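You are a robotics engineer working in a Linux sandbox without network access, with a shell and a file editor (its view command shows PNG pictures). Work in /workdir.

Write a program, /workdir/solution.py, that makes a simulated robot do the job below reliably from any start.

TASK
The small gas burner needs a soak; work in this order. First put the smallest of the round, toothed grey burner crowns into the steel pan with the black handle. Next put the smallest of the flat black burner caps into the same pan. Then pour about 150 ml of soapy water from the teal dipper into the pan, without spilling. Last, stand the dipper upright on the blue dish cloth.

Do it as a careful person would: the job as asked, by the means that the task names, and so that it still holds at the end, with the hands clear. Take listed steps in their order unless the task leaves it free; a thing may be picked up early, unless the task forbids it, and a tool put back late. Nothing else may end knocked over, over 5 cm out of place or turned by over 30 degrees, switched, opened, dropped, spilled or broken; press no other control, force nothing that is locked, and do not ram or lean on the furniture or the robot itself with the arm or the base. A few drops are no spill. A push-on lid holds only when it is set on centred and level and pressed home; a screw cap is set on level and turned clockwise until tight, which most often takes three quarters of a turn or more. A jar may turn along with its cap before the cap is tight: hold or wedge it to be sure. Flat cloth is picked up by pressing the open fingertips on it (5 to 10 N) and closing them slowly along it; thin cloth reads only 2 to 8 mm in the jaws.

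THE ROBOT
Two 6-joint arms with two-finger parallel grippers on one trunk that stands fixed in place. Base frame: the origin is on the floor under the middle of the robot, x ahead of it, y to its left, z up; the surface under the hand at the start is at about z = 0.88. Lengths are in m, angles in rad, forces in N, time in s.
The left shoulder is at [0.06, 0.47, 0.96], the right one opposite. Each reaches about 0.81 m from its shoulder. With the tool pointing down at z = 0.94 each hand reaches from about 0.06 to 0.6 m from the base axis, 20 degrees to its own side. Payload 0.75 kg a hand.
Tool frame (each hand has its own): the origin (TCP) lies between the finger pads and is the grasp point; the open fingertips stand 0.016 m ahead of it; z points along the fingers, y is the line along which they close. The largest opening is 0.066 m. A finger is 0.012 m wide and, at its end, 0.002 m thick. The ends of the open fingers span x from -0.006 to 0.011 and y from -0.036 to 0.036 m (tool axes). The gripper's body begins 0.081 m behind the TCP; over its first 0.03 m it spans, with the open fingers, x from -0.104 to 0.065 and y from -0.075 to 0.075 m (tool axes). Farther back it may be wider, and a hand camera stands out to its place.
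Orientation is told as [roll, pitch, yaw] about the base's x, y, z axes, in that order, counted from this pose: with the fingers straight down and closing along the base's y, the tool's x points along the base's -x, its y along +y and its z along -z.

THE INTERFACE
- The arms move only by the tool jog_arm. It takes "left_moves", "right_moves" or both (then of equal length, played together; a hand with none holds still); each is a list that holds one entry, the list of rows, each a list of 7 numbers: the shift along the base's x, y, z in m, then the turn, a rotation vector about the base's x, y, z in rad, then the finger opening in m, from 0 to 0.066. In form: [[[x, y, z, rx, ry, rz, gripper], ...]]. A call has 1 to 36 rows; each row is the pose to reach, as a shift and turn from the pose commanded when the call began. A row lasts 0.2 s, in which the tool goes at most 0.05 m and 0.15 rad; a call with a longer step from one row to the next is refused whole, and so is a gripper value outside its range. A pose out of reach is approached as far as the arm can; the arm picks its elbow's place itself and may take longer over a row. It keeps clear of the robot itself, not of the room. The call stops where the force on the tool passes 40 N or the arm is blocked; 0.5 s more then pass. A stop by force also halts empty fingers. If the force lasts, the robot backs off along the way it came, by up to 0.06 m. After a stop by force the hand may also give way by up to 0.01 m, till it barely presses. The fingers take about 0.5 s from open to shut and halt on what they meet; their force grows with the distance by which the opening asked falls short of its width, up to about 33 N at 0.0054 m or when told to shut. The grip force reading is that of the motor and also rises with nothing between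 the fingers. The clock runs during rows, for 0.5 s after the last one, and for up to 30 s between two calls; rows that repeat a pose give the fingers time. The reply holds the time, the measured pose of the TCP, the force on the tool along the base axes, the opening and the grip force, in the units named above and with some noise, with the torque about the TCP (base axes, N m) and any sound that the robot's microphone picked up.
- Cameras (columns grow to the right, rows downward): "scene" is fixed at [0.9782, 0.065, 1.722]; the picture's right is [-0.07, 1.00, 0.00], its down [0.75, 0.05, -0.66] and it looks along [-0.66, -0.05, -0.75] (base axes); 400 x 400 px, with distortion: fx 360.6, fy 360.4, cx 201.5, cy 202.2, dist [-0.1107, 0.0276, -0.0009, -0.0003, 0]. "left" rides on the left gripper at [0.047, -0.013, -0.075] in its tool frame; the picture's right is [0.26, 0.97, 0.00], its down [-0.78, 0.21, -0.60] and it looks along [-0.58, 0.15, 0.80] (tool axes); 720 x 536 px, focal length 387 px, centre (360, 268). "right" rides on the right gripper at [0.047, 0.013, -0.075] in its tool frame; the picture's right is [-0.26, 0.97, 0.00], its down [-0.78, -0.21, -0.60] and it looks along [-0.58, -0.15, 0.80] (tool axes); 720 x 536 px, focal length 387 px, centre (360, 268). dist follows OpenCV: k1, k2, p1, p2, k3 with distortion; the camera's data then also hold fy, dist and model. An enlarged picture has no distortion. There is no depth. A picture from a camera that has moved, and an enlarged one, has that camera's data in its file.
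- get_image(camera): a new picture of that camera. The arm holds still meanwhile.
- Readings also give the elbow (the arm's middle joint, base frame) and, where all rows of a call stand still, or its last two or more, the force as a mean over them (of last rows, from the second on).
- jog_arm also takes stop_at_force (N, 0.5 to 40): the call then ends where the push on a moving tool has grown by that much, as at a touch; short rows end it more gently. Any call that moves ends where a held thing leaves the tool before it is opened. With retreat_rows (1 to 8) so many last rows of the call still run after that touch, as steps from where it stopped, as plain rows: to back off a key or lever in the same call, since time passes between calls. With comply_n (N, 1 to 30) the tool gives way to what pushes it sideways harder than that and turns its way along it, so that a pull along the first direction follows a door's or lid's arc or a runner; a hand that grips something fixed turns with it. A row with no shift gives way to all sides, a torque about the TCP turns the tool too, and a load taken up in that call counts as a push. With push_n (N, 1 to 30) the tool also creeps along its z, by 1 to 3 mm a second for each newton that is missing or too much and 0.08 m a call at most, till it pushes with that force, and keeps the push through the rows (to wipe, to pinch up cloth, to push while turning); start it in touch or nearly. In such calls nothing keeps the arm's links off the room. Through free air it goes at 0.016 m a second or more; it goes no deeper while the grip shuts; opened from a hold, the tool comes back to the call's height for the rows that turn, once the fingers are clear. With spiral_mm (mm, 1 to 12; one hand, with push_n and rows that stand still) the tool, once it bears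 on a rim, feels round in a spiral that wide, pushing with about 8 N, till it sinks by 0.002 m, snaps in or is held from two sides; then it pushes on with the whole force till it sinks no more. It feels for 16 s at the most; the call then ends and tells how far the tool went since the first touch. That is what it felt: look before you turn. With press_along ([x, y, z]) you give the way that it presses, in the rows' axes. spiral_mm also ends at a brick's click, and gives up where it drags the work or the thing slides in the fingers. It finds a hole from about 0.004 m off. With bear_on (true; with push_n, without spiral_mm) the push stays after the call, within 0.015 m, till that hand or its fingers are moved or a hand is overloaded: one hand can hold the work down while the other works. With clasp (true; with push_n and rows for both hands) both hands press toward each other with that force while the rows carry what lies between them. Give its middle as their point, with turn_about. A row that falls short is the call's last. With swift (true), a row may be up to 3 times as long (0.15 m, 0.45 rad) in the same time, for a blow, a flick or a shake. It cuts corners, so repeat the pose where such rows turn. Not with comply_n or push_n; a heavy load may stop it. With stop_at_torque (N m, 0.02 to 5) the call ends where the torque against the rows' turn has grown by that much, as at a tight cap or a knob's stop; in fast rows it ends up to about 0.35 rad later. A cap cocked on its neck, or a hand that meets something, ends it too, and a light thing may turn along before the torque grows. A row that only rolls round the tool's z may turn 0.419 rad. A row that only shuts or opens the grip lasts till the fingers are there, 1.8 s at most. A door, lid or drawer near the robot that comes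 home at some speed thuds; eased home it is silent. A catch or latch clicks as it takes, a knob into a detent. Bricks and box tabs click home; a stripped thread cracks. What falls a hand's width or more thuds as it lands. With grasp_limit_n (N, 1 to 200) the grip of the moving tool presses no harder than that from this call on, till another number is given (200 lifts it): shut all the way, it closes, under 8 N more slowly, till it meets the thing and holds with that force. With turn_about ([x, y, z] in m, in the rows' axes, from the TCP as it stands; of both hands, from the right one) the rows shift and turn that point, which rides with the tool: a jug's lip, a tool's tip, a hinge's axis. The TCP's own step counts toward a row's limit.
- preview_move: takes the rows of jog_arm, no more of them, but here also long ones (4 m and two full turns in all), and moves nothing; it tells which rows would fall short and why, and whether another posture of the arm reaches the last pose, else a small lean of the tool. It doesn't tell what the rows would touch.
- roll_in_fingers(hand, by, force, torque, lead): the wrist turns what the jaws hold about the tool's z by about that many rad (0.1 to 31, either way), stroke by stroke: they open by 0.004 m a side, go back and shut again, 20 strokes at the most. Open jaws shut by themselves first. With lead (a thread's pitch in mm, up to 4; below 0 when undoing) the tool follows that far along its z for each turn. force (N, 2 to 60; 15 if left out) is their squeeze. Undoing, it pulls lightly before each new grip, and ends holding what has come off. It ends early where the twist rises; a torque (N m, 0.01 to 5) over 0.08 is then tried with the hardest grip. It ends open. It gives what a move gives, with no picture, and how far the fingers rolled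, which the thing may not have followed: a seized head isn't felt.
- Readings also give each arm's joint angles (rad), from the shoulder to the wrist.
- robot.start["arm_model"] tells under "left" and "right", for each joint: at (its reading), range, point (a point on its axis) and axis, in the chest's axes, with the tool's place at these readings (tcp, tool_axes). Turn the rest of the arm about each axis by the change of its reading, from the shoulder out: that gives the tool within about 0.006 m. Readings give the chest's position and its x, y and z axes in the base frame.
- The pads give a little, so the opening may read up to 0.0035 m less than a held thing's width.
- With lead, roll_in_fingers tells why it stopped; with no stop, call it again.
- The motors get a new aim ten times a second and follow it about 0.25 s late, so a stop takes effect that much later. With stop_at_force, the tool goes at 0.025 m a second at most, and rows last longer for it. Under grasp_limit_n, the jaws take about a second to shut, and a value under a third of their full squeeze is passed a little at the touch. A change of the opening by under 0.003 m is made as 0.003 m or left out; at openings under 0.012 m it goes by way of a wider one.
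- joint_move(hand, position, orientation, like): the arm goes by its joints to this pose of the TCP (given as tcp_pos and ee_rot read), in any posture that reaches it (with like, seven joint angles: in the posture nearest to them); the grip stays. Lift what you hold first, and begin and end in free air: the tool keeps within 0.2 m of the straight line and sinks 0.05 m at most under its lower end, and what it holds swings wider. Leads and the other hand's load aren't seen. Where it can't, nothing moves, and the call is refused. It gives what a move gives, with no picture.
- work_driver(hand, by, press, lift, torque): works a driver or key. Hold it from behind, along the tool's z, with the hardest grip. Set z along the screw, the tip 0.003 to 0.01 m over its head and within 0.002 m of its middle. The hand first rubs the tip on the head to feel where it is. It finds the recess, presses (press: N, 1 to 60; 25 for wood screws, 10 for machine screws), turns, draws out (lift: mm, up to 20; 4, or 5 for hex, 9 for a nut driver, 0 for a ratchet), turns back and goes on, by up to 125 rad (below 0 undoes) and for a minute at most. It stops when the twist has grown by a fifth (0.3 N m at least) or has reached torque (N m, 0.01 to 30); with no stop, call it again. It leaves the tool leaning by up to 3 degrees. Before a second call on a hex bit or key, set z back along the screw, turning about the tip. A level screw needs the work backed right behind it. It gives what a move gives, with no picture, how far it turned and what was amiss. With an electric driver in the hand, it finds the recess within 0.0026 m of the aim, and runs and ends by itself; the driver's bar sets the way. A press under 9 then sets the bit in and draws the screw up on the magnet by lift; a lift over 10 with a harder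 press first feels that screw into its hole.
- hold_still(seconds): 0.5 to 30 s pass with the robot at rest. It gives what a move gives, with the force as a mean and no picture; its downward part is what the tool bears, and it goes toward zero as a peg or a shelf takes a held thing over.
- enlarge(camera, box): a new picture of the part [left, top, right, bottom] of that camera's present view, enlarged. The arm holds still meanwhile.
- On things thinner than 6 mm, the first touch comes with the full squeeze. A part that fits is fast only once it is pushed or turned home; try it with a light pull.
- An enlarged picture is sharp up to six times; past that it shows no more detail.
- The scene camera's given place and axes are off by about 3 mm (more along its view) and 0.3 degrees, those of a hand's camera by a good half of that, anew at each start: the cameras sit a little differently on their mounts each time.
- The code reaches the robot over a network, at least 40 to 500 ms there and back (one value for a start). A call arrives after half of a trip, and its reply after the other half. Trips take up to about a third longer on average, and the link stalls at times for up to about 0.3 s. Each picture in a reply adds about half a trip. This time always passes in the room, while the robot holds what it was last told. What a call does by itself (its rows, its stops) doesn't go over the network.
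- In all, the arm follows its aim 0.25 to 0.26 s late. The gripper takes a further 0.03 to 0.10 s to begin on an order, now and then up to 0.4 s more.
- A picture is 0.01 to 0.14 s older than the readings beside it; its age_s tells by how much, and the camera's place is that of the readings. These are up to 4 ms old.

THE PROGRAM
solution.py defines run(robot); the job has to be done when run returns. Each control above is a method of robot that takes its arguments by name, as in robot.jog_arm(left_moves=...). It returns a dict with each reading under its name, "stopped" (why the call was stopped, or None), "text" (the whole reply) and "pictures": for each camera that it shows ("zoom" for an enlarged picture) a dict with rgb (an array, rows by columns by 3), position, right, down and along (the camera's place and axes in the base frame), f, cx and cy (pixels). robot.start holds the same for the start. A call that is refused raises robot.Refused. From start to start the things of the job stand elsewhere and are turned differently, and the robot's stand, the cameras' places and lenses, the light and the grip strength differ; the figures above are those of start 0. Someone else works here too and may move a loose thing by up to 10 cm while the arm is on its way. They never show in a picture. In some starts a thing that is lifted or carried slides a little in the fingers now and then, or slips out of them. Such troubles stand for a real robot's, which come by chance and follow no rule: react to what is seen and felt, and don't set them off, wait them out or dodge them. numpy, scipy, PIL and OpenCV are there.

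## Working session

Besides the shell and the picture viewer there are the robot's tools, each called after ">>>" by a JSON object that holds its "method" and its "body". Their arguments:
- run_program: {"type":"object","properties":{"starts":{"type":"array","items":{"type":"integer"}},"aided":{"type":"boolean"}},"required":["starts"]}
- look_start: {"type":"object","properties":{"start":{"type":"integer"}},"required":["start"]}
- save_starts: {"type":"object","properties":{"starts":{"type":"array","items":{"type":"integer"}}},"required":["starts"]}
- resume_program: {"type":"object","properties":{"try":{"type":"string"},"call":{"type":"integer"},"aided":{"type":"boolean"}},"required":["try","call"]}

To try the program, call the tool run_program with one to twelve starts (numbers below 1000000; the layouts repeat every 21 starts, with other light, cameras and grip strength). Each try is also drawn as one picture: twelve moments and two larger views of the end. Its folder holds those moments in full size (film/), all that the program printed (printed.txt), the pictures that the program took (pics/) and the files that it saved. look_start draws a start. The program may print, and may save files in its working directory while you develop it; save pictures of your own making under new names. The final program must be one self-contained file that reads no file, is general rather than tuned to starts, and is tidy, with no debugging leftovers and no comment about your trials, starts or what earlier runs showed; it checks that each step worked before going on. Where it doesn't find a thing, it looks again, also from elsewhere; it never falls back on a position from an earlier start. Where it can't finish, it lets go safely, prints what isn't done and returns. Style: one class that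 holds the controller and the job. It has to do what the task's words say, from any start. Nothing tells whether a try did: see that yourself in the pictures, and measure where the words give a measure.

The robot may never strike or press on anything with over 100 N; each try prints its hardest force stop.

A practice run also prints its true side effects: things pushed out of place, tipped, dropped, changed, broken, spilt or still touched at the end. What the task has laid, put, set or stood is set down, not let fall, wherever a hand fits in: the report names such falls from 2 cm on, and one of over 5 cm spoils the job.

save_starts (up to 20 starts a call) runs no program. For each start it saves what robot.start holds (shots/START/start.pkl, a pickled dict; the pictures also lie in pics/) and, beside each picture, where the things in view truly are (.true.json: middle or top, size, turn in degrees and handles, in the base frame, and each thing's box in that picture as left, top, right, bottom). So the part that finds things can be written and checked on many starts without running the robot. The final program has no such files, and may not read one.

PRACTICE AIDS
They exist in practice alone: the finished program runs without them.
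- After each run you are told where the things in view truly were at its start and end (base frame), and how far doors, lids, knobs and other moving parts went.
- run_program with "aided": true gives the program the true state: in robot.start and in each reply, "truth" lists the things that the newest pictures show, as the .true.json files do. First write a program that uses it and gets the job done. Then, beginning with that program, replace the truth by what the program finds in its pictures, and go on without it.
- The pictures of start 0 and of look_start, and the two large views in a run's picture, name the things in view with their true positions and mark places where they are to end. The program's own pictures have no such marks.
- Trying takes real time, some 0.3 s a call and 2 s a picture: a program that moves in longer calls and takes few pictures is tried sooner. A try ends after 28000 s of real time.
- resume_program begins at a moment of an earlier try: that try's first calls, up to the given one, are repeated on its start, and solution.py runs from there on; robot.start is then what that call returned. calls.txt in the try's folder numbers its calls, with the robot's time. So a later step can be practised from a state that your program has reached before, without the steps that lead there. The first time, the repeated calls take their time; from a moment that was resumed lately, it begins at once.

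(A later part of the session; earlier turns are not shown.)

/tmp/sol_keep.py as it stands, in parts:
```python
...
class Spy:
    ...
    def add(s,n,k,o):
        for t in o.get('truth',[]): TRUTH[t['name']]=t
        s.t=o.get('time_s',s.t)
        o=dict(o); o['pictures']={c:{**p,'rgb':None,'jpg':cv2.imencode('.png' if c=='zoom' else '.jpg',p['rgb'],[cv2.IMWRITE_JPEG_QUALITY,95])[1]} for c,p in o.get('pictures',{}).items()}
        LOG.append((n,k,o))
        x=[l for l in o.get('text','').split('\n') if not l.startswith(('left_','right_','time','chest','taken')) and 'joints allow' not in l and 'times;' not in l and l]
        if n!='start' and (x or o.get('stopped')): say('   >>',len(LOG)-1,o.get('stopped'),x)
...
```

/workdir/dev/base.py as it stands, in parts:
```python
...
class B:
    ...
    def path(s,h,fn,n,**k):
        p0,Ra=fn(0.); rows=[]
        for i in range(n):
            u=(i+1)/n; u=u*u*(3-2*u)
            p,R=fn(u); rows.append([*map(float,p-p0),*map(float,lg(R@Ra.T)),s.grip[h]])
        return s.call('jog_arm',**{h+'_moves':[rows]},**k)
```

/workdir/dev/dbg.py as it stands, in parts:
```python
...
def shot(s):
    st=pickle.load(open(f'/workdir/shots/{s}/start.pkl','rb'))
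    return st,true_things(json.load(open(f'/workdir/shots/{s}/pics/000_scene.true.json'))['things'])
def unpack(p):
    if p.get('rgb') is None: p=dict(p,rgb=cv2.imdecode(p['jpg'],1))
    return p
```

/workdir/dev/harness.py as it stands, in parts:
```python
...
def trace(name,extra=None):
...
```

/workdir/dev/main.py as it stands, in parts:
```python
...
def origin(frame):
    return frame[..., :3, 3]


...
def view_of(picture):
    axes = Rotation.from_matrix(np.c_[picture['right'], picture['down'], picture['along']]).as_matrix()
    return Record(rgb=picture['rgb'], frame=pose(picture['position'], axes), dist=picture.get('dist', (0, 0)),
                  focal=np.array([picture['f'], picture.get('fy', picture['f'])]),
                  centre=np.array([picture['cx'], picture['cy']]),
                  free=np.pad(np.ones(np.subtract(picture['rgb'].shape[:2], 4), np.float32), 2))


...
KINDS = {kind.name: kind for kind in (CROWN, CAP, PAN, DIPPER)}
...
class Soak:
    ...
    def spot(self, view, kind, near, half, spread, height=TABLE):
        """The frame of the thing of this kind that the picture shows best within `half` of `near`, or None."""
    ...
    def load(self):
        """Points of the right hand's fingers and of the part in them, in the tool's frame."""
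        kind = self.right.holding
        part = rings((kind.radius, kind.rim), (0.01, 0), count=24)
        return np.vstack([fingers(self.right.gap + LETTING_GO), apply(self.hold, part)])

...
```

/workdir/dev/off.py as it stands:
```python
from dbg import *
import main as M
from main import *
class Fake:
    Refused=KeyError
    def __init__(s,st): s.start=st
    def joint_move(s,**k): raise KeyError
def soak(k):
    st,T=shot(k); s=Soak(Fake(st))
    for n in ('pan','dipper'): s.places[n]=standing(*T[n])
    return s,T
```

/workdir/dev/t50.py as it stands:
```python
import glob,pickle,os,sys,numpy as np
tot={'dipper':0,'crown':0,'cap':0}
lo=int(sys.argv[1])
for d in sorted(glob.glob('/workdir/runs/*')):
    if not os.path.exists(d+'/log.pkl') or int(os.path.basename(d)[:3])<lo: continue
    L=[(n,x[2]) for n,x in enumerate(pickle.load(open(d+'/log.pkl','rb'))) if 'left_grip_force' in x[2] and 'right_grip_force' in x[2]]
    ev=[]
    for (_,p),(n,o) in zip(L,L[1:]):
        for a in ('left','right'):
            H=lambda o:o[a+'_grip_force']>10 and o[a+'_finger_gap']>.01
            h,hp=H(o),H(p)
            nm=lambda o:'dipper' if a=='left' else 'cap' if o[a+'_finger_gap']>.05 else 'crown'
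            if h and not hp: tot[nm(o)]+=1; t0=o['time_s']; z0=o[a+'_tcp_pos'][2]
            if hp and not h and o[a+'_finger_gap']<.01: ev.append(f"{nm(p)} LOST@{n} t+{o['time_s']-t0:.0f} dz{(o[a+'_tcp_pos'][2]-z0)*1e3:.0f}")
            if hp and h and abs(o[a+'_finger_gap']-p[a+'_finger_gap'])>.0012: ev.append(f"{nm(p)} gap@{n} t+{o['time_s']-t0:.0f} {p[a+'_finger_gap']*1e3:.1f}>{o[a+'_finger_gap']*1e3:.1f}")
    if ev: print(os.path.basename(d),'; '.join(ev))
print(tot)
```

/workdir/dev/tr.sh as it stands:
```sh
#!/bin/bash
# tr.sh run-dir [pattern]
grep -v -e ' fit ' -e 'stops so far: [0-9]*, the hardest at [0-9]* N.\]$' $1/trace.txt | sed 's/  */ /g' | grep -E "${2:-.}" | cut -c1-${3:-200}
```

View /tmp/a.png

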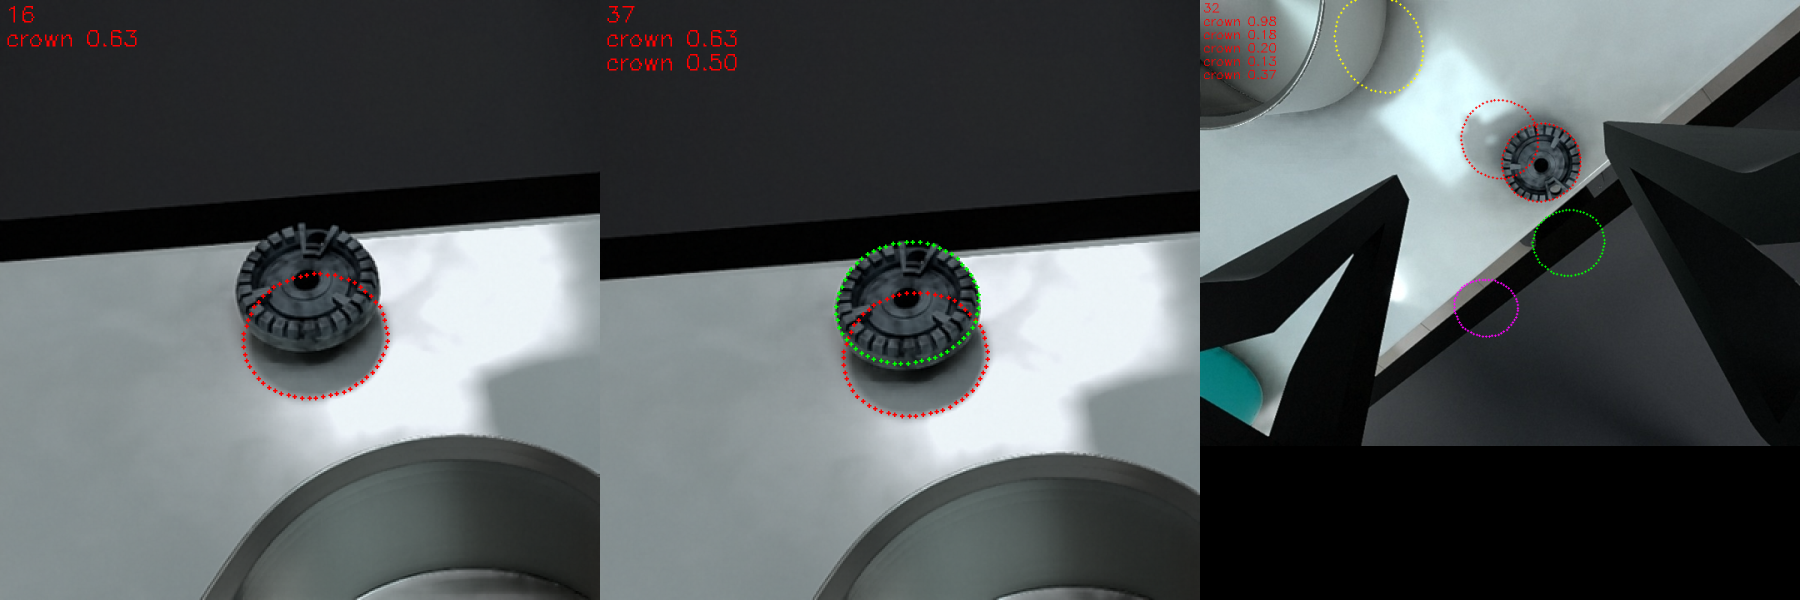

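View /tmp/b.png

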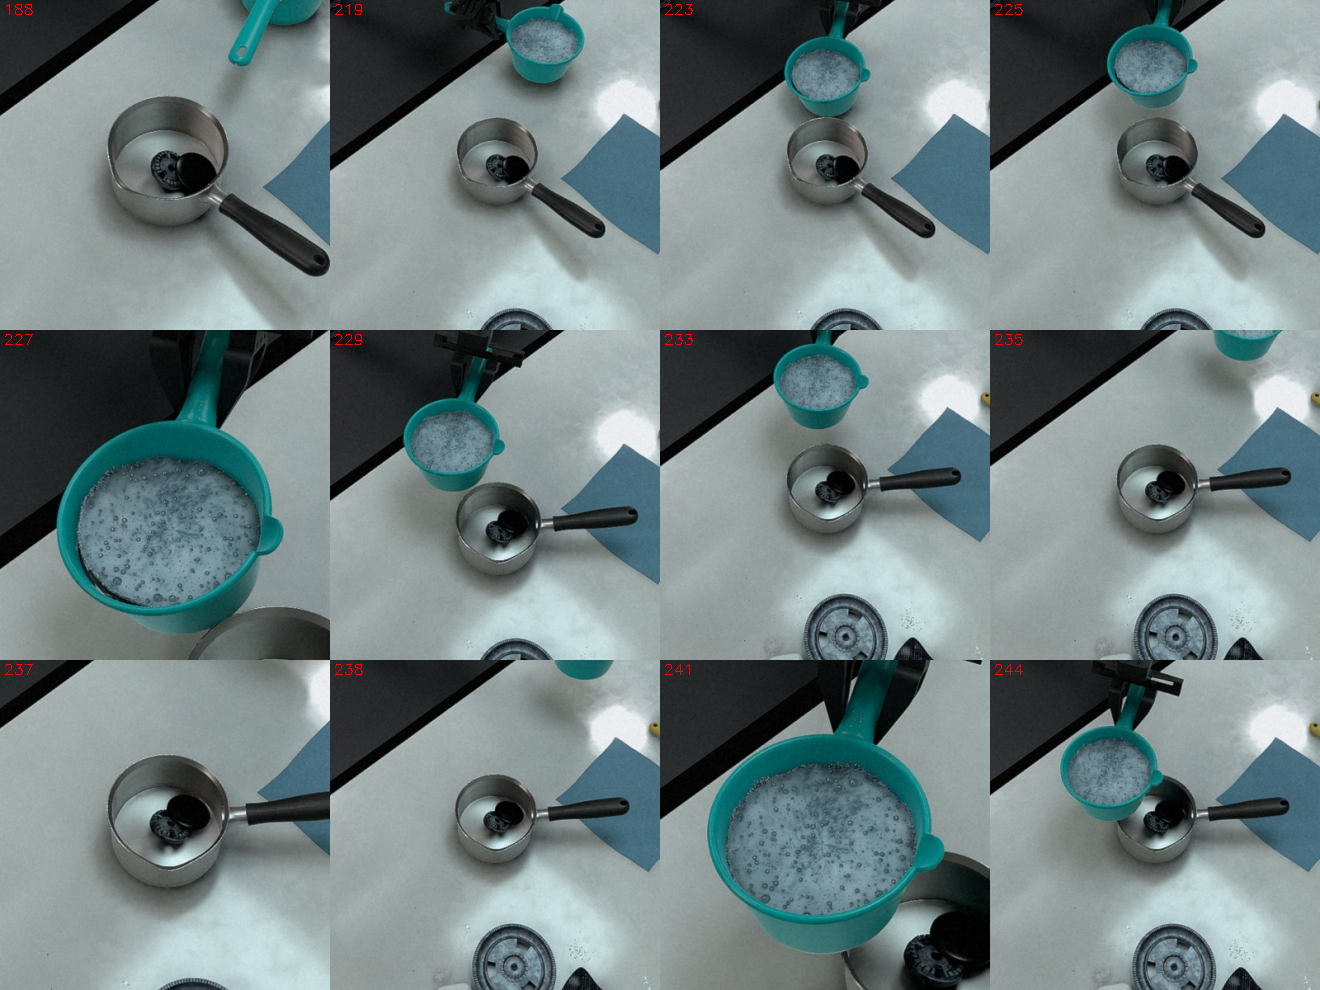

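```bash
cd /workdir; grep -l "pan is not where" runs/*/printed.txt | tr '\n' ' '; cat > dev/stub.py <<'E'
def run(robot):
    s = robot.start
    print({k: v for k, v in s.items() if k.startswith('left') or k == 'time_s'})
    r = robot.get_image(camera='scene')
    for t in r.get('truth', []):
        if t['name'] in ('water dipper', 'milk pan'):
            print({k: v for k, v in t.items() if k not in ('box', 'size')})
E
cp dev/stub.py solution.py
```

```text
runs/015_start46/printed.txt runs/017_start40/printed.txt runs/017_start44/printed.txt runs/017_start48/printed.txt runs/020_start51/printed.txt runs/026_start65/printed.txt runs/027_start62/printed.txt runs/037_start164/printed.txt 
```

>>> {"method": "resume_program", "body": {"try": "runs/037_start164", "call": 189, "aided": true}}

```text
start 164: the program ran to its end; ended at 417 s after 1 calls; force stops 0; side effects: dipper is still touched; picture: runs/039_start164/film.png
truly, at the start (base frame, m): small burner crown middle [0.388, -0.215, 0.89], turned -24.0 degrees; milk pan middle [0.515, -0.063, 0.929], turned 0.0 degrees; small burner cap middle [0.373, -0.299, 0.882], turned -135.0 degrees; water dipper middle [0.365, 0.203, 0.925], turned -68.0 degrees; dish cloth middle [0.628, 0.113, 0.881], its own corners [[0.521, 0.21, 0.881], [0.529, 0.013, 0.881], [0.728, 0.02, 0.881], [0.72, 0.217, 0.881]], 100% lying open; washing up bowl middle [0.685, 0.505, 0.955], turned 0.0 degrees
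truly, at the end (base frame, m): small burner crown middle [0.442, -0.06, 0.897], turned -85.0 degrees; milk pan middle [0.515, -0.063, 0.929], turned 0.0 degrees; small burner cap middle [0.467, -0.037, 0.897], turned 46.0 degrees; water dipper middle [0.303, 0.094, 1.002], turned 120.0 degrees; dish cloth middle [0.628, 0.113, 0.881], its own corners [[0.521, 0.21, 0.881], [0.529, 0.013, 0.881], [0.728, 0.02, 0.881], [0.72, 0.217, 0.881]], 100% lying open; wok burner ring middle [0.615, -0.528, 0.883], turned -90.0 degrees
truly, parts that move: cleaning cupboard door turns from 0 (shut) to 108 (open) degrees: 0 at the start, 0 to 0 on the way, 0 at the end
{'time_s': 416.4, 'left_tcp_pos': [0.2802, 0.1016, 1.0331], 'left_ee_rot': [0.021, -0.561, -1.014], 'left_force': [-5.9, 13.5, -11.3], 'left_torque': [0.01, 0.09, -0.07], 'left_finger_gap': 0.0211, 'left_grip_force': 24.2, 'left_joint angles': [1.051, -0.098, 0.0, 1.878, -0.056, 0.805, 0.068], 'left_elbow': [0.0749, 0.4439, 1.2639]}
{'name': 'milk pan', 'centre': [0.515, -0.063, 0.929], 'yaw': 0.0, 'tilt': 0, 'foot_top_z': [0.88, 0.978], 'handles': [[0.6, -0.06, 0.956]]}
{'name': 'water dipper', 'centre': [0.303, 0.094, 1.002], 'yaw': 120.0, 'tilt': 12, 'foot_top_z': [0.925, 1.08], 'handles': [[0.263, 0.143, 1.048]]}
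```

>>> {"method": "resume_program", "body": {"try": "runs/037_start164", "call": 190, "aided": true}}

```text
start 164: the program ran to its end; ended at 421 s after 1 calls; force stops 0; side effects: milk pan was pushed out of place; dipper is still touched; picture: runs/040_start164/film.png
truly, at the start (base frame, m): small burner crown middle [0.388, -0.215, 0.89], turned -24.0 degrees; milk pan middle [0.515, -0.063, 0.929], turned 0.0 degrees; small burner cap middle [0.373, -0.299, 0.882], turned -135.0 degrees; water dipper middle [0.365, 0.203, 0.925], turned -68.0 degrees; dish cloth middle [0.628, 0.113, 0.881], its own corners [[0.521, 0.21, 0.881], [0.529, 0.013, 0.881], [0.728, 0.02, 0.881], [0.72, 0.217, 0.881]], 100% lying open; washing up bowl middle [0.685, 0.505, 0.955], turned 0.0 degrees
truly, at the end (base frame, m): small burner crown middle [0.492, -0.108, 0.897], turned -41.0 degrees; milk pan middle [0.547, -0.059, 0.929], turned 44.0 degrees; small burner cap middle [0.493, -0.074, 0.896], turned 90.0 degrees; water dipper middle [0.34, -0.036, 1.006], turned 120.0 degrees; dish cloth middle [0.628, 0.113, 0.881], its own corners [[0.521, 0.21, 0.881], [0.529, 0.013, 0.881], [0.728, 0.02, 0.881], [0.72, 0.217, 0.881]], 100% lying open; wok burner ring middle [0.615, -0.528, 0.883], turned -90.0 degrees; wok burner crown middle [0.672, -0.253, 0.891], turned -90.0 degrees
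{'time_s': 420.6, 'left_tcp_pos': [0.3167, -0.0285, 1.0361], 'left_ee_rot': [0.016, -0.554, -1.016], 'left_force': [-8.3, 16.5, -11.4], 'left_mean force': [-8.92, 17.36, -12.06], 'left_torque': [0.17, 0.05, -0.02], 'left_finger_gap': 0.0211, 'left_grip_force': 23.7, 'left_joint angles': [1.121, 0.344, 0.0, 1.281, -0.087, 0.97, 0.14], 'left_elbow': [0.1279, 0.3281, 1.2221], "left joints allow a turn about the tool's z of": [3.142, -2.793]}
{'name': 'milk pan', 'centre': [0.547, -0.059, 0.929], 'yaw': 44.0, 'tilt': 0, 'foot_top_z': [0.88, 0.978], 'handles': [[0.605, 0.003, 0.956]]}
{'name': 'water dipper', 'centre': [0.34, -0.036, 1.006], 'yaw': 120.0, 'tilt': 12, 'foot_top_z': [0.927, 1.084], 'handles': [[0.3, 0.013, 1.052]]}
```

```bash
cd /workdir; cp dev/main.py solution.py
```

```text
(no output)
```

```bash
cd /workdir; cp dev/stub.py solution.py; cd dev; python t50.py 26 | cut -c1-220; ./tr.sh ../runs/038_start167 'take_dipper|watch_dipper|move\(left|grip\(left|bring|plan_pour' 230 | head -24; grep -n "" ../runs/037_start167/calls.txt | sed -n '95,128p' | cut -d: -f2 | tr '\n' ';'
```

```text
026_start55 cap LOST@70 t+12 dz36; cap LOST@107 t+17 dz95
026_start61 dipper gap@117 t+4 18.7>23.4
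026_start63 cap LOST@72 t+18 dz69
026_start65 cap LOST@72 t+17 dz102
026_start67 cap LOST@70 t+11 dz32; cap LOST@101 t+2 dz24; cap LOST@134 t+18 dz100; cap LOST@165 t+5 dz89
026_start68 cap LOST@86 t+10 dz36
027_start58 cap LOST@85 t+14 dz21
027_start62 cap LOST@101 t+6 dz38; cap gap@144 t+11 50.9>49.0; crown LOST@147 t+23 dz81
027_start63 cap LOST@68 t+3 dz16
029_start101 dipper LOST@112 t+8 dz113
029_start109 cap LOST@69 t+13 dz35
029_start110 dipper gap@123 t+16 18.7>20.3
029_start111 cap LOST@70 t+9 dz33; dipper gap@146 t+20 19.4>20.9
030_start115 cap LOST@70 t+12 dz36; dipper gap@143 t+7 18.8>26.4; dipper LOST@146 t+13 dz130
030_start120 cap LOST@66 t+2 dz18; dipper LOST@137 t+9 dz105; dipper LOST@157 t+9 dz122
032_start101 crown LOST@38 t+2 dz22; cap LOST@95 t+2 dz21; cap LOST@126 t+2 dz21; cap LOST@158 t+9 dz38; dipper gap@231 t+13 19.2>24.3
032_start120 crown LOST@58 t+25 dz82
032_start48 cap LOST@76 t+19 dz93
035_start132 cap LOST@74 t+12 dz89
035_start134 cap LOST@75 t+20 dz36
035_start135 dipper gap@145 t+74 18.1>19.6
035_start136 cap LOST@90 t+13 dz97
035_start139 crown gap@45 t+17 45.8>44.4; cap LOST@72 t+13 dz91
035_start140 dipper gap@104 t+4 18.9>23.7
036_start143 crown LOST@40 t+2 dz26
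036_start148 cap LOST@72 t+12 dz51
038_start164 dipper gap@112 t+11 18.6>24.4
038_start171 dipper gap@119 t+22 18.6>23.6
{'dipper': 91, 'crown': 78, 'cap': 107}
 [86-86 t186 c0.0] grip(left, 0.066) -> None gap 0.0661 F [0.3, 0.2, 1.0] z 1.1308
 [98-98 t220 c0.0] move(left, <[0.4258 0.1259 1.0654] y-100 l6.1>, 0.5, 0.003) -> None miss [-0.4 -1.2 -1.7] [ 0. 0. -0.] F [23.3, -22.7, 12.5] m 0.10
 [100-100 t223 c0.0] move(left, <[0.422 0.115 1.0174] y-104 l17.3>, 0.5, 0.003) -> None miss [ 0.6 -0.1 2.9] [-0.3 -0.3 -0.1] F [-11.2, 14.9, -5.2] m 0.06
 [102-102 t226 c0.0] move(left, <[0.4271 0.1213 0.978 ] y-99 l22.9>, 0.4, 0.002) -> None miss [-0.4 0.7 -1. ] [ 0.2 0.1 -0.1] F [-6.2, 7.7, -0.7] m 0.06
 [104-105 t230 c0.0] move(left, <[0.43 0.1386 0.9365] y-93 l28.6>, 0.4, 0.002) -> None miss [1.2 1. 0.2] [-0.1 -0.3 0.1] F [18.0, -21.1, 0.0] m 0.11
 [107-107 t232 c0.0] grip(left, 0) -> None gap 0.0187 F [17.4, -20.0, 0.6] z 0.9373
 [108-108 t232 c0.1] watch_dipper() -> view D <[0.4345 0.2331 0.8819] y-93 l0.4> gap 0.0187
 [109-109 t236 c0.0] move(left, <[0.4198 0.1498 0.9653] y-93 l28.6>, 0.15, 0.006) -> None miss [-1.5 -1.3 -1. ] [0.2 0.4 0.1] F [16.8, -19.1, -7.3] m 0.08
 [110-110 t236 c0.1] watch_dipper() -> view D <[0.4224 0.2372 0.9058] y-93 l0.6> gap 0.0187
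 [84-110 t236 c2.0] take_dipper() -> None 
 [111-110 t236 c0.0] plan_pour() -> 0.5236 
 [112-113 t248 c0.0] bring([..], 0.6) -> None D <[0.3497 0.1481 0.9058] y-167 l0.2> gap 0.0187
 [115-116 t258 c0.0] bring([..], 0.6) -> None D <[0.286 0.0356 0.9052] y120 l0.2> gap 0.0187
 [118-118 t262 c0.0] bring([..], 0.6) -> None D <[0.295 0.0088 0.97 ] y120 l0.1> gap 0.0187
 [120-120 t266 c0.0] bring([..], 0.6) -> None D <[ 0.3347 -0.118 0.9719] y120 l0.3> gap 0.0187
 [121-121 t266 c0.1] watch_dipper() -> view D <[ 0.3361 -0.1206 0.9715] y119 l2.8> gap 0.0187
 [122-122 t268 c0.0] move(left, <[ 0.286 -0.037 1.0264] y122 l31.6>, 0.3, 0.003) -> None miss [-0.5 -0.3 -0.6] [-0.1 -0.1 -0.2] F [11.5, -25.0, -1.6] m 0.78
 [125-125 t271 c0.1] watch_dipper() -> view D <[ 0.3333 -0.1181 0.9725] y119 l0.1> gap 0.0187
 [126-126 t274 c0.0] bring([..], 0.5) -> None D <[ 0.3366 -0.1172 0.9802] y120 l18.5> gap 0.0187
 [127-127 t274 c0.1] watch_dipper() -> view D <[ 0.3371 -0.1177 0.9802] y121 l18.2> gap 0.0187
 [128-128 t276 c0.0] move(left, <[ 0.3021 -0.0279 1.0345] y133 l35.1>, 0.3, 0.003) -> None miss [ 1.1 -0.1 1. ] [-0.4 0.2 0.2] F [-13.9, 17.6, -12.7] m 0.78
 [130-131 t287 c0.0] bring([..], 0.1) -> None D <[ 0.3392 -0.1114 0.9876] y120 l30.8> gap 0.0189
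 [133-133 t293 c0.1] watch_dipper() -> view D <[ 0.3397 -0.1114 0.9865] y120 l30.6> gap 0.0189
 [134-134 t296 c0.0] bring([..], 0.5) -> None D <[ 0.3369 -0.119 0.9907] y120 l18.3> gap 0.0189
95 196.6 s enlarge;96 196.8 s enlarge;97 200.6 s jog_arm;98 200.6 s get_image;99 205.8 s jog_arm;100 205.9 s get_image;101 211.1 s jog_arm;102 216.1 s jog_arm;103 216.1 s get_image;104 222.8 s jog_arm;105 229.2 s jog_arm;106 230.6 s jog_arm;107 230.7 s get_image;108 234.0 s jog_arm;109 234.0 s get_image;110 236.8 s jog_arm;111 236.9 s enlarge;112 239.7 s jog_arm;113 241.1 s jog_arm;114 242.5 s jog_arm;115 242.5 s enlarge;116 244.7 s jog_arm;117 244.8 s enlarge;118 248.5 s jog_arm;119 248.6 s enlarge;120 251.9 s enlarge;121 254.7 s enlarge;122 257.5 s enlarge;123 260.4 s enlarge;124 263.2 s enlarge;125 266.6 s enlarge;126 269.5 s enlarge;127 272.2 s enlarge;128 274.9 s enlarge;
```

>>> {"method": "resume_program", "body": {"try": "runs/037_start164", "call": 181, "aided": true}}

```text
start 164: the program ran to its end; ended at 390 s after 1 calls; force stops 0; side effects: dipper is still touched; picture: runs/041_start164/film.png
truly, at the start (base frame, m): small burner crown middle [0.388, -0.215, 0.89], turned -24.0 degrees; milk pan middle [0.515, -0.063, 0.929], turned 0.0 degrees; small burner cap middle [0.373, -0.299, 0.882], turned -135.0 degrees; water dipper middle [0.365, 0.203, 0.925], turned -68.0 degrees; dish cloth middle [0.628, 0.113, 0.881], its own corners [[0.521, 0.21, 0.881], [0.529, 0.013, 0.881], [0.728, 0.02, 0.881], [0.72, 0.217, 0.881]], 100% lying open; washing up bowl middle [0.685, 0.505, 0.955], turned 0.0 degrees
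truly, at the end (base frame, m): small burner crown middle [0.442, -0.06, 0.897], turned -85.0 degrees; milk pan middle [0.515, -0.063, 0.929], turned 0.0 degrees; small burner cap middle [0.467, -0.037, 0.897], turned 46.0 degrees; water dipper middle [0.368, 0.203, 0.956], turned -68.0 degrees; dish cloth middle [0.628, 0.113, 0.881], its own corners [[0.521, 0.21, 0.881], [0.529, 0.013, 0.881], [0.728, 0.02, 0.881], [0.72, 0.217, 0.881]], 100% lying open; dish brush middle [0.68, 0.275, 0.9], turned -4.0 degrees; wok burner ring middle [0.615, -0.528, 0.883], turned -90.0 degrees; washing up bowl middle [0.685, 0.505, 0.955], turned 0.0 degrees
truly, parts that move: cleaning cupboard door turns from 0 (shut) to 108 (open) degrees: 0 at the start, 0 to 0 on the way, 0 at the end
{'time_s': 390.1, 'left_tcp_pos': [0.3819, 0.1719, 0.9659], 'left_ee_rot': [-0.028, -0.44, 2.007], 'left_force': [2.8, -1.9, -13.1], 'left_torque': [-0.9, -0.44, -0.07], 'left_finger_gap': 0.0189, 'left_grip_force': 24.2, 'left_joint angles': [0.819, 0.597, 0.0, 1.068, -0.168, 1.885, 2.801], 'left_elbow': [0.2089, 0.3109, 1.1749]}
{'name': 'milk pan', 'centre': [0.515, -0.063, 0.929], 'yaw': 0.0, 'tilt': 0, 'foot_top_z': [0.88, 0.978], 'handles': [[0.6, -0.06, 0.956]]}
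{'name': 'water dipper', 'centre': [0.368, 0.203, 0.955], 'yaw': -68.0, 'tilt': 3, 'foot_top_z': [0.902, 1.009], 'handles': [[0.398, 0.143, 0.996]]}
```

>>> {"method": "resume_program", "body": {"try": "runs/037_start164", "call": 187, "aided": true}}

```text
start 164: the program ran to its end; ended at 414 s after 1 calls; force stops 0; side effects: dipper is still touched; picture: runs/042_start164/film.png
truly, at the start (base frame, m): small burner crown middle [0.388, -0.215, 0.89], turned -24.0 degrees; milk pan middle [0.515, -0.063, 0.929], turned 0.0 degrees; small burner cap middle [0.373, -0.299, 0.882], turned -135.0 degrees; water dipper middle [0.365, 0.203, 0.925], turned -68.0 degrees; dish cloth middle [0.628, 0.113, 0.881], its own corners [[0.521, 0.21, 0.881], [0.529, 0.013, 0.881], [0.728, 0.02, 0.881], [0.72, 0.217, 0.881]], 100% lying open; washing up bowl middle [0.685, 0.505, 0.955], turned 0.0 degrees
truly, at the end (base frame, m): small burner crown middle [0.442, -0.06, 0.897], turned -85.0 degrees; milk pan middle [0.515, -0.063, 0.929], turned 0.0 degrees; small burner cap middle [0.467, -0.037, 0.897], turned 46.0 degrees; water dipper middle [0.294, 0.116, 0.948], turned 120.0 degrees; dish cloth middle [0.628, 0.113, 0.881], its own corners [[0.521, 0.21, 0.881], [0.529, 0.013, 0.881], [0.728, 0.02, 0.881], [0.72, 0.217, 0.881]], 100% lying open; wok burner ring middle [0.615, -0.528, 0.883], turned -90.0 degrees
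{'time_s': 413.4, 'left_tcp_pos': [0.2703, 0.1282, 0.9702], 'left_ee_rot': [0.026, -0.559, -1.021], 'left_force': [-5.7, 12.7, -6.4], 'left_torque': [0.65, 0.42, -0.02], 'left_finger_gap': 0.0196, 'left_grip_force': 24.2, 'left_joint angles': [1.037, -0.12, 0.0, 2.124, -0.061, 0.581, 0.063], 'left_elbow': [0.0719, 0.4499, 1.2649]}
{'name': 'milk pan', 'centre': [0.515, -0.063, 0.929], 'yaw': 0.0, 'tilt': 0, 'foot_top_z': [0.88, 0.978], 'handles': [[0.6, -0.06, 0.956]]}
{'name': 'water dipper', 'centre': [0.294, 0.116, 0.948], 'yaw': 120.0, 'tilt': 7, 'foot_top_z': [0.885, 1.012], 'handles': [[0.253, 0.169, 0.989]]}
```

>>> {"method": "resume_program", "body": {"try": "runs/037_start167", "call": 128, "aided": true}}

```text
start 167: the program ran to its end; ended at 275 s after 1 calls; force stops 0; side effects: dipper is still touched; picture: runs/043_start167/film.png
truly, at the start (base frame, m): small burner crown middle [0.426, -0.32, 0.89], turned 122.0 degrees; milk pan middle [0.482, -0.081, 0.929], turned 3.0 degrees; small burner cap middle [0.403, -0.22, 0.882], turned -134.0 degrees; water dipper middle [0.427, 0.167, 0.925], turned -93.0 degrees; dish cloth middle [0.628, 0.113, 0.881], its own corners [[0.521, 0.209, 0.881], [0.529, 0.013, 0.881], [0.728, 0.02, 0.881], [0.72, 0.217, 0.881]], 100% lying open; washing up bowl middle [0.685, 0.505, 0.955], turned 0.0 degrees
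truly, at the end (base frame, m): small burner crown middle [0.408, -0.082, 0.897], turned -36.0 degrees; milk pan middle [0.482, -0.081, 0.929], turned 3.0 degrees; small burner cap middle [0.436, -0.071, 0.897], turned 127.0 degrees; water dipper middle [0.413, 0.172, 0.939], turned -94.0 degrees; dish cloth middle [0.628, 0.113, 0.881], its own corners [[0.521, 0.209, 0.881], [0.529, 0.013, 0.881], [0.728, 0.02, 0.881], [0.72, 0.217, 0.881]], 100% lying open; dish brush middle [0.68, 0.275, 0.9], turned -4.0 degrees; wok burner ring middle [0.615, -0.528, 0.883], turned -90.0 degrees; washing up bowl middle [0.685, 0.505, 0.955], turned 0.0 degrees
{'time_s': 274.9, 'left_tcp_pos': [0.42, 0.1536, 0.9793], 'left_ee_rot': [0.001, -0.539, 1.55], 'left_force': [7.4, -8.1, -5.3], 'left_torque': [-0.26, -0.05, -0.02], 'left_finger_gap': 0.0236, 'left_grip_force': 32.9, 'left_joint angles': [0.864, 0.77, 0.0, 0.745, -0.387, 2.016, 2.314], 'left_elbow': [0.2229, 0.279, 1.1342]}
{'name': 'milk pan', 'centre': [0.482, -0.081, 0.929], 'yaw': 3.0, 'tilt': 0, 'foot_top_z': [0.88, 0.978], 'handles': [[0.567, -0.073, 0.956]]}
{'name': 'water dipper', 'centre': [0.413, 0.172, 0.939], 'yaw': -94.0, 'tilt': 7, 'foot_top_z': [0.877, 1.001], 'handles': [[0.413, 0.107, 0.983]]}
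```

```bash
cd /workdir; cp dev/main.py solution.py
```

```text
(no output)
```

```bash
cd /workdir/dev; cat ../runs/0{26,27,28,29,30,31,32,35,36,37,38}_*/printed.txt | grep Trying | sort | uniq -c | sort -rn; grep -l "dipper is not where" ../runs/*/printed.txt | tr '\n' ' '; echo; cat t55.py; cat dbg.py | head -50; ls
```

```text
     32 Trying again: the crown is not where it was.
     30 Trying again: the cap slipped out of the hand.
     19 Trying again: the cloth is not where it was.
     18 Trying again: there is no way to carry the dipper.
      9 Trying again: the cap is not where it was.
      5 Trying again: the dipper slid in the hand.
      4 Trying again: the fingers missed the cap.
      4 Trying again: the dipper slipped out of the hand.
      4 Trying again: the crown slipped out of the hand.
      3 Trying again: the pan is not where it was.
      3 Trying again: the dipper is not where it was.
      2 Trying again: the cap is nowhere to be seen.
      1 Trying again: the left arm was stopped.
      1 Trying again: the fingers missed the dipper.
      1 Trying again: the cap is not to be seen in the pan.
      1 Trying again: row 7 steps farther than a row can; nothing moved.
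../runs/032_start101/printed.txt 
from off import *
import glob,re,sys
np.set_printoptions(precision=0,suppress=True,linewidth=220)
for d in sorted(sum([glob.glob(f'/workdir/runs/{p}*') for p in sys.argv[1:]],[])):
    L=pickle.load(open(d+'/log.pkl','rb')); F=pickle.load(open(d+'/fits.pkl','rb')); J=pickle.load(open(d+'/jogs.pkl','rb'))
    st=dict(L[0][2]); st['pictures']={c:unpack(p) for c,p in st['pictures'].items()}
    s=Soak(Fake(st)); arm=s.right; T=open(d+'/trace.txt').read()
    for n,(name,k,o) in enumerate(L):
        if o.get('stopped') and 'left the tool' in o['stopped'] and 'right_moves' in k:
            m=[x for x in re.finditer(r'\[(\d+)-\d+ .*sight\(right.* dq \[(.*?)\] T \[(.*?)\]',T) if int(x.group(1))<n][-1]
            arm.offsets=np.radians(np.array(m.group(2).split(),float)); arm.shift=np.array(m.group(3).split(),float)/1e3
            best=lambda fs:max([f for f in fs if f[0]==fs[0][0]],key=lambda f:f[5])[4]
            P=[f for f in F if f[1]=='pan' and f[5]>.5 and 'zoom' in L[f[0]][2]['pictures']]
            p0=origin(best([f for f in P if f[0]<n][::-1])); p1=origin(best([f for f in P if f[0]>n]))
            prev=[x[2] for x in L[:n] if 'right_tcp_pos' in x[2]][-1]
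            tip=lambda o:apply(true_tool(arm,np.delete(o['right_joint angles'],2))[0],np.array([[0.002,0,.014]]))[0]
            a,b=tip(prev),tip(o); rows=np.array(k['right_moves'][0])[:,:3]+a
            print(d[-12:],n,o['stopped'][:20],'gap',prev['right_finger_gap'],'pan moved',(p1-p0)[:2]*1e3,'F',o['right_force'],'stop r,z',np.array([norm((b-p0)[:2]),b[2]-TABLE])*1e3)
            print('   r',norm((rows-p0)[:14,:2],axis=1)*1e3); print('   z',(rows[:14,2]-TABLE)*1e3)
import pickle,glob,json,sys
sys.path.insert(0,'/workdir/dev')
import numpy as np,cv2
np.set_printoptions(precision=4,suppress=True,linewidth=180)
def logs(pat):
    for f in sorted(glob.glob(f'/workdir/runs/{pat}/log.pkl')): yield f.split('/')[-2],pickle.load(open(f,'rb'))
def tile(ims,cols,out='/tmp/m.png',w=None):
    if w: ims=[cv2.resize(i,(w,i.shape[0]*w//i.shape[1]),interpolation=cv2.INTER_AREA) for i in ims]
    h=max(i.shape[0] for i in ims); w=max(i.shape[1] for i in ims); rows=(len(ims)+cols-1)//cols
    W=np.zeros((h*rows,w*cols,3),np.uint8)
    for k,i in enumerate(ims):
        if i.ndim==2: i=np.dstack([i]*3)
        W[k//cols*h:k//cols*h+i.shape[0],k%cols*w:k%cols*w+i.shape[1]]=i
    cv2.imwrite(out,W[...,::-1])
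def dots(im,uv,col,k=1):
    for u in np.reshape(uv,(-1,2)):
        if np.all(np.abs(u)<5000): cv2.circle(im,(int(u[0]*k),int(u[1]*k)),1,col,-1)
def label(im,t,row=0): cv2.putText(im,str(t),(3,14+16*row),0,.5,(255,0,0),1)
def hd(a): return np.array([np.cos(a),np.sin(a),0])
def true_things(truth):
    T={t['name']:t for t in truth}; o={}
    for n,k,d in [('milk pan','pan',.16),('water dipper','dipper',.135)]:
        if n in T:
            t=T[n]; y=np.radians(t['yaw']); P=np.array(t['handles'][0])-d*hd(y); P[2]=.88; o[k]=(P,y)
    for n,k in [('small burner cap','cap'),('small burner crown','crown'),('dish cloth','cloth')]:
        if n in T: P=np.array(T[n]['centre']); P[2]=.88; o[k]=(P,0.)
    return o
def shot(s):
    st=pickle.load(open(f'/workdir/shots/{s}/start.pkl','rb'))
    return st,true_things(json.load(open(f'/workdir/shots/{s}/pics/000_scene.true.json'))['things'])
def unpack(p):
    if p.get('rgb') is None: p=dict(p,rgb=cv2.imdecode(p['jpg'],1))
    return p
base.py
caphold.py
chk_scene.py
creep.py
crop.py
dbg.py
ed.py
ends.py
exp1.py
exp2.py
exp3.py
exp4.py
exp5.py
exp6.py
exp_parts.py
exp_pour.py
fix1.py
fix10.py
fix11.py
fix12.py
fix13.py
fix14.py
fix15.py
fix16.py
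fix17.py
fix18.py
fix19.py
fix2.py
fix20.py
fix21.py
fix3.py
fix4.py
fix5.py
fix6.py
fix7.py
fix8.py
fix9.py
geo.py
gshow.py
harness.py
inpan.py
jumps.py
kin.py
main.py
main_036.py
main_regrip.py
main_v1.py
main_v2.py
main_v3.py
main_v4.py
main_v5.py
main_v6.py
main_v7.py
main_v8.py
mont.py
off.py
p_head.py
panset.py
pics.py
raw.py
shape.py
show.py
slide.py
stub.py
t1.py
t10.py
t11.py
t12.py
t13.py
t14.py
t15.py
t16.py
t17.py
t18.py
t19.py
t2.py
t20.py
t21.py
t22.py
t23.py
t24.py
t25.py
t26.py
t27.py
t28.py
t29.py
t3.py
t30.py
t31.py
t32.py
t33.py
t34.py
t4.py
t40.py
t41.py
t42.py
t43.py
t44.py
t45.py
t5.py
t50.py
t51.py
t52.py
t53.py
t54.py
t55.py
t56.py
t57.py
t58.py
t6.py
t7.py
t8.py
t9.py
tr.sh
```

```bash
cd /workdir/dev; grep -c "cloth is not where" ../runs/*/printed.txt | grep -v ':0' | tr '\n' ' '; echo; ls -la --time-style=full-iso main_regrip.py caphold.py slide.py main_v*.py | cut -c30-; grep -n -A14 -i -E "def (regrip|deepen|reseat|seat|take_deeper)" main_regrip.py | head -70; grep -n "def " main_regrip.py | awk -F'def ' '{print $2}' | cut -d'(' -f1 | sort > /tmp/x1; grep -n "def " main.py | awk -F'def ' '{print $2}' | cut -d'(' -f1 | sort > /tmp/x2; comm -23 /tmp/x1 /tmp/x2 | tr '\n' ' '; head -5 slide.py caphold.py; grep -l -E "plan_carry|plan_setting" t*.py
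```

```text
../runs/029_start106/printed.txt:1 ../runs/029_start109/printed.txt:10 ../runs/029_start110/printed.txt:10 
2 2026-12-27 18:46:26.927064853 +0000 caphold.py
0 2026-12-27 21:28:43.421926619 +0000 main_regrip.py
0 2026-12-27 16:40:36.026155288 +0000 main_v1.py
9 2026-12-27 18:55:11.230865485 +0000 main_v2.py
0 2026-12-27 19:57:31.984011514 +0000 main_v3.py
6 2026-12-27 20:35:21.814661890 +0000 main_v4.py
0 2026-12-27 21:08:00.387554787 +0000 main_v5.py
3 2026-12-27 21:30:00.098909007 +0000 main_v6.py
1 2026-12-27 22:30:39.539159388 +0000 main_v7.py
1 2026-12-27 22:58:58.008925771 +0000 main_v8.py
4 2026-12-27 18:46:58.479575880 +0000 slide.py
880:    def take_deeper(self):
881-        """A flat cap comes off the table by the very fingertips. To hold it safely over the pan's rim,
882-        the hand props it against the pan and takes it anew."""
883-        arm, frames = self.right, self.plan_propping()
884-        if frames is None:
885-            return
886-        before, propped = frames
887-        taken, place = arm.taken, propped @ self.hold
888-        self.follow(arm, self.low_way(before)[0], 1.4)
889-        self.check_place(PAN, 0.006)
890-        self.move(arm, pose(0.2 * (origin(before) - origin(propped))) @ propped, 0.4, 0.002)
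891-        self.move(arm, propped, 0.3, 0.002)
892-        self.places['cap'] = standing(origin(place))
893-        self.grip(arm, arm.gap + LETTING_GO)
894-        self.move(arm, pose(DEEPER * 0.55 * (propped[:3, 2] - UP)) @ propped, 0.3, 0.003)
lean_of plan_propping take_deeper ==> slide.py <==
from off import *
import sys,glob
for d in sorted(sum([glob.glob(f'/workdir/runs/{p}*') for p in sys.argv[1:]],[])):
    L=pickle.load(open(d+'/log.pkl','rb'))
    for part,arm,lo,hi in (('small burner crown','right',.04,.048),('small burner cap','right',.0521,.0532),('water dipper','left',.012,.025)):

==> caphold.py <==
from off import *
import re,sys
ims=[]
for r in sys.argv[1:]:
    L=pickle.load(open(f'/workdir/runs/{r}/log.pkl','rb'))
t15.py
t45.py
t52.py
t58.py
```

```bash
cd /workdir/dev; cat t58.py; echo ------; cat t52.py; ls ../shots | tr '\n' ' '; nproc; cat ed.py
```

```text
from off import *
import glob,re,sys
np.set_printoptions(precision=0,suppress=True,linewidth=220)
E=[]
for d in sorted(sum([glob.glob(f'/workdir/runs/{p}*') for p in sys.argv[1:]],[])):
    L=pickle.load(open(d+'/log.pkl','rb')); F=pickle.load(open(d+'/fits.pkl','rb')); T=open(d+'/trace.txt').read()
    m=re.findall(r'\[\d+-(\d+) t\d+ c[\d.]+\] lies_in_pan\(crown\) -> True err \[(.*?)\]',T)
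    if not m: continue
    n=int(m[-1][0]); err=np.array(m[-1][1].split(),float)
    t=[t for t in L[n][2].get('truth',[]) if t['name']=='small burner crown']
    v=view_of(unpack(L[n][2]['pictures']['right'])); fs=[f for f in F if f[0]==n]; v.frame=fs[0][2]; f=max(fs,key=lambda f:f[5])
    g=re.findall(r'plan_setting\(crown\) -> <\[(.*?)\]',T)[-1]; true=np.array(t[0]['centre']) if t else np.array(g.split(),float)
    loose=origin(f[4]); tight,sh=fit(v,CROWN,f[3],(.01,.01,.002,.02,.02,.05),.005)
    cells=level_grid(loose,TABLE+.004+.017,.014,.0005); im=cv2.GaussianBlur(sample(darkness(v),project(v,cells)),(0,0),4); hole=cells.reshape(-1,3)[im.argmax()]
    r=[err[:2],(loose-true)[:2]*1e3,(origin(tight)-true)[:2]*1e3,(hole-true)[:2]*1e3,(origin(f[3])-true)[:2]*1e3]
    if t: E.append(r)
    print(d[-12:],t and t[0]['tilt'],'exp %s loose %s tight %s hole %s ring %s'%tuple(r),f'{sh:.2f}')
E=np.array(E); np.set_printoptions(precision=1); print(E.mean(0),E.std(0))
------
from off import *
import time,sys
np.set_printoptions(precision=2,suppress=True,linewidth=220)
for k in map(int,sys.argv[1:]):
    s,T=soak(k); a=s.left; t0=time.time()
    D=s.places.pop('dipper'); s.hold=inv(HANDLE_GRIP); a.holding=DIPPER
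    cy=T['cloth'][0][1] if 'cloth' in T else .113
    def put(F): a.angles=solve(a,F@HANDLE_GRIP)[0]
    def tell(fr):
        ang,room=s.room_for(fr); m=margin(a,continuous(a.angles[5],ang)); P=apply(fr,s.dipper_load())
        box=np.maximum(np.maximum(.505-P[...,0],cy+.232-P[...,1]),P[...,2]-1.03).min()
        h=origin(fr@HANDLE_GRIP); ds=norm(np.diff(h,axis=0),axis=1); low=fr[1:,2,3]<.92
        return f"low {ds[low].sum():.2f} high {ds[~low].sum():.2f} top {fr[:,2,3].max()-.88:.3f} m {m.min():.2f} room {room.min()*1e3:.0f} bowl {box*1e3:.0f} xmin {fr[:,0,3].min():.2f} q3 {ang[:,2].min():.2f}"
    put(pose(UP*.025)@D); az=s.plan_pour(); G=s.pouring(az,0)[0]
    fr=s.plan_carry(G); o=tell(fr); put(G)
    C=s.plan_standing(np.array([.628,cy,.88])); f2=s.plan_carry(pose(UP*.05)@C)
    print(k,origin(D)[:2],f'y{np.degrees(yaw_of(D)):.0f} az{np.degrees(az):.0f}',o,'||',tell(f2),f'{time.time()-t0:.1f}s')
0 1 10 11 12 13 14 15 16 17 18 19 2 20 3 4 5 6 7 8 9 2
def edit(*pairs,path='/workdir/dev/main.py'):
    s=open(path).read()
    for a,b in pairs:
        assert s.count(a)==1,(s.count(a),a)
        s=s.replace(a,b)
    open(path,'w').write(s)
def swap(start,end,new,path='/workdir/dev/main.py'):
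    s=open(path).read(); assert s.count(start)==1,(s.count(start),start)
    a=s.index(start); b=s.index(end,a+1)
    open(path,'w').write(s[:a]+new+s[b:])
```

```bash
cd /workdir/dev; cat > t60.py <<'E'
# scene estimates of crown and cap in the survey against the layout's truth
from off import *
import glob,re,sys,os
np.set_printoptions(precision=0,suppress=True,linewidth=220)
TT={k:shot(k)[1] for k in range(21)}
seen=set(); D=[]
for d in sorted(glob.glob('/workdir/runs/0*'))[::-1]:
    k=int(d.split('start')[-1])
    if k in seen or int(os.path.basename(d)[:3])<26 or not os.path.exists(d+'/fits.pkl'): continue
    L=pickle.load(open(d+'/log.pkl','rb')); F=pickle.load(open(d+'/fits.pkl','rb')); T=open(d+'/trace.txt').read()
    if L[0][2]['time_s']>0: continue
    seen.add(k)
    for nm in ('crown','cap'):
        ms=re.findall(r'\[(\d+)-\d+ t\d+ c[\d.]+\] look_for\(%s, \[(.*?)\], ([\d.]+)\) -> True'%nm,T)
        if not ms or nm not in TT[k%21]: continue
        n=int(ms[0][0]); fs=[f for f in F if f[0]==n]; p=unpack(L[n][2]['pictures']['zoom'])
        D.append((k,nm,p,fs[0][2],np.array(ms[0][1].split(),float),float(ms[0][2]),TT[k%21][nm][0]))
pickle.dump(D,open('/tmp/parts.pkl','wb')); print(len(D))
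E
python t60.py; cat > t61.py <<'E'
from off import *
np.set_printoptions(precision=1,suppress=True,linewidth=220)
D=pickle.load(open('/tmp/parts.pkl','rb')); s,_=soak(0); s.places={}
E={'crown':[],'cap':[]}
for k,nm,p,fr,near,half,true in D:
    v=view_of(p); v.frame=fr
    f=s.spot(v,KINDS[nm],near,half,(0.01,0.01,1e-6,1e-6,1e-6,0.05))
    if f is None: print(k,k%21,nm,'none'); continue
    e=(origin(f)-true)[:2]*1e3; E[nm].append(e)
    if norm(e)>8: print(k,k%21,nm,e,true)
for nm in E: print(nm,len(E[nm]),np.median(E[nm],0),np.std(E[nm],0))
E
python t61.py
```

```text
131
171 3 crown [11.9 -1.1] [ 0.3 -0.1  0.9]
164 17 crown [ 1.8 -9.4] [ 0.4 -0.2  0.9]
164 17 cap [  2.6 -10.3] [ 0.4 -0.3  0.9]
161 14 crown [21.2  4.9] [ 0.3 -0.1  0.9]
153 6 crown [  7.2 -13.1] [ 0.3 -0.1  0.9]
153 6 cap [  8.7 -13.4] [ 0.5 -0.2  0.9]
150 3 crown [ 5.4 11.2] [ 0.3 -0.1  0.9]
147 0 crown [ 9.  -2.7] [ 0.3 -0.3  0.9]
147 0 cap [10.4 -2.5] [ 0.3 -0.2  0.9]
146 20 crown [ -1.8 -11.2] [ 0.4 -0.3  0.9]
146 20 cap [ -2.1 -12. ] [ 0.4 -0.2  0.9]
145 19 cap [ 5.8 -6. ] [ 0.5 -0.2  0.9]
142 16 crown [ 3.7 -7.6] [ 0.5 -0.2  0.9]
142 16 cap [ 4.9 -7.5] [ 0.4 -0.2  0.9]
140 14 crown [10.1  2.1] [ 0.3 -0.1  0.9]
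137 11 crown [3.4 8.6] [ 0.4 -0.3  0.9]
137 11 cap [4.4 7.9] [ 0.5 -0.4  0.9]
133 7 crown [-8.4 -1.6] [ 0.3 -0.1  0.9]
132 6 crown [ 4.9 -9.4] [ 0.3 -0.1  0.9]
132 6 cap [  5.4 -10.1] [ 0.5 -0.2  0.9]
131 5 crown [-9.4 -1.1] [ 0.3 -0.1  0.9]
131 5 cap [-8.4  1.2] [ 0.4 -0.3  0.9]
130 4 crown [10.3 21.7] [ 0.5 -0.2  0.9]
130 4 cap [ 5.9 10.3] [ 0.4 -0.3  0.9]
55 13 crown [-5.3  6.4] [ 0.4 -0.3  0.9]
55 13 cap [-4.6  6.9] [ 0.5 -0.3  0.9]
115 10 crown [-7.9  1. ] [ 0.3 -0.1  0.9]
123 18 crown [-5.5 -8.1] [ 0.4 -0.2  0.9]
123 18 cap [-4.3 -7.1] [ 0.4 -0.2  0.9]
119 14 crown [15.1 -2.9] [ 0.3 -0.1  0.9]
118 13 crown [-5.1 -6.4] [ 0.4 -0.3  0.9]
114 9 crown [19.7  0.6] [ 0.3 -0.1  0.9]
112 7 crown [-8.4 -8. ] [ 0.3 -0.1  0.9]
112 7 cap [-6.5 -5.7] [ 0.4 -0.2  0.9]
108 3 crown [ 2.9 -7.6] [ 0.3 -0.1  0.9]
58 16 crown [ 8.1 -1.6] [ 0.5 -0.2  0.9]
58 16 cap [ 9.6 -2.3] [ 0.4 -0.2  0.9]
68 5 cap [8.2 0.1] [ 0.4 -0.3  0.9]
66 3 crown [3.6 8.8] [ 0.3 -0.1  0.9]
65 2 crown [-8.4 -2.1] [ 0.3 -0.2  0.9]
crown 66 [ 0.2 -0.7] [6.3 5.8]
cap 65 [-0.2  0.2] [4.7 5. ]
```

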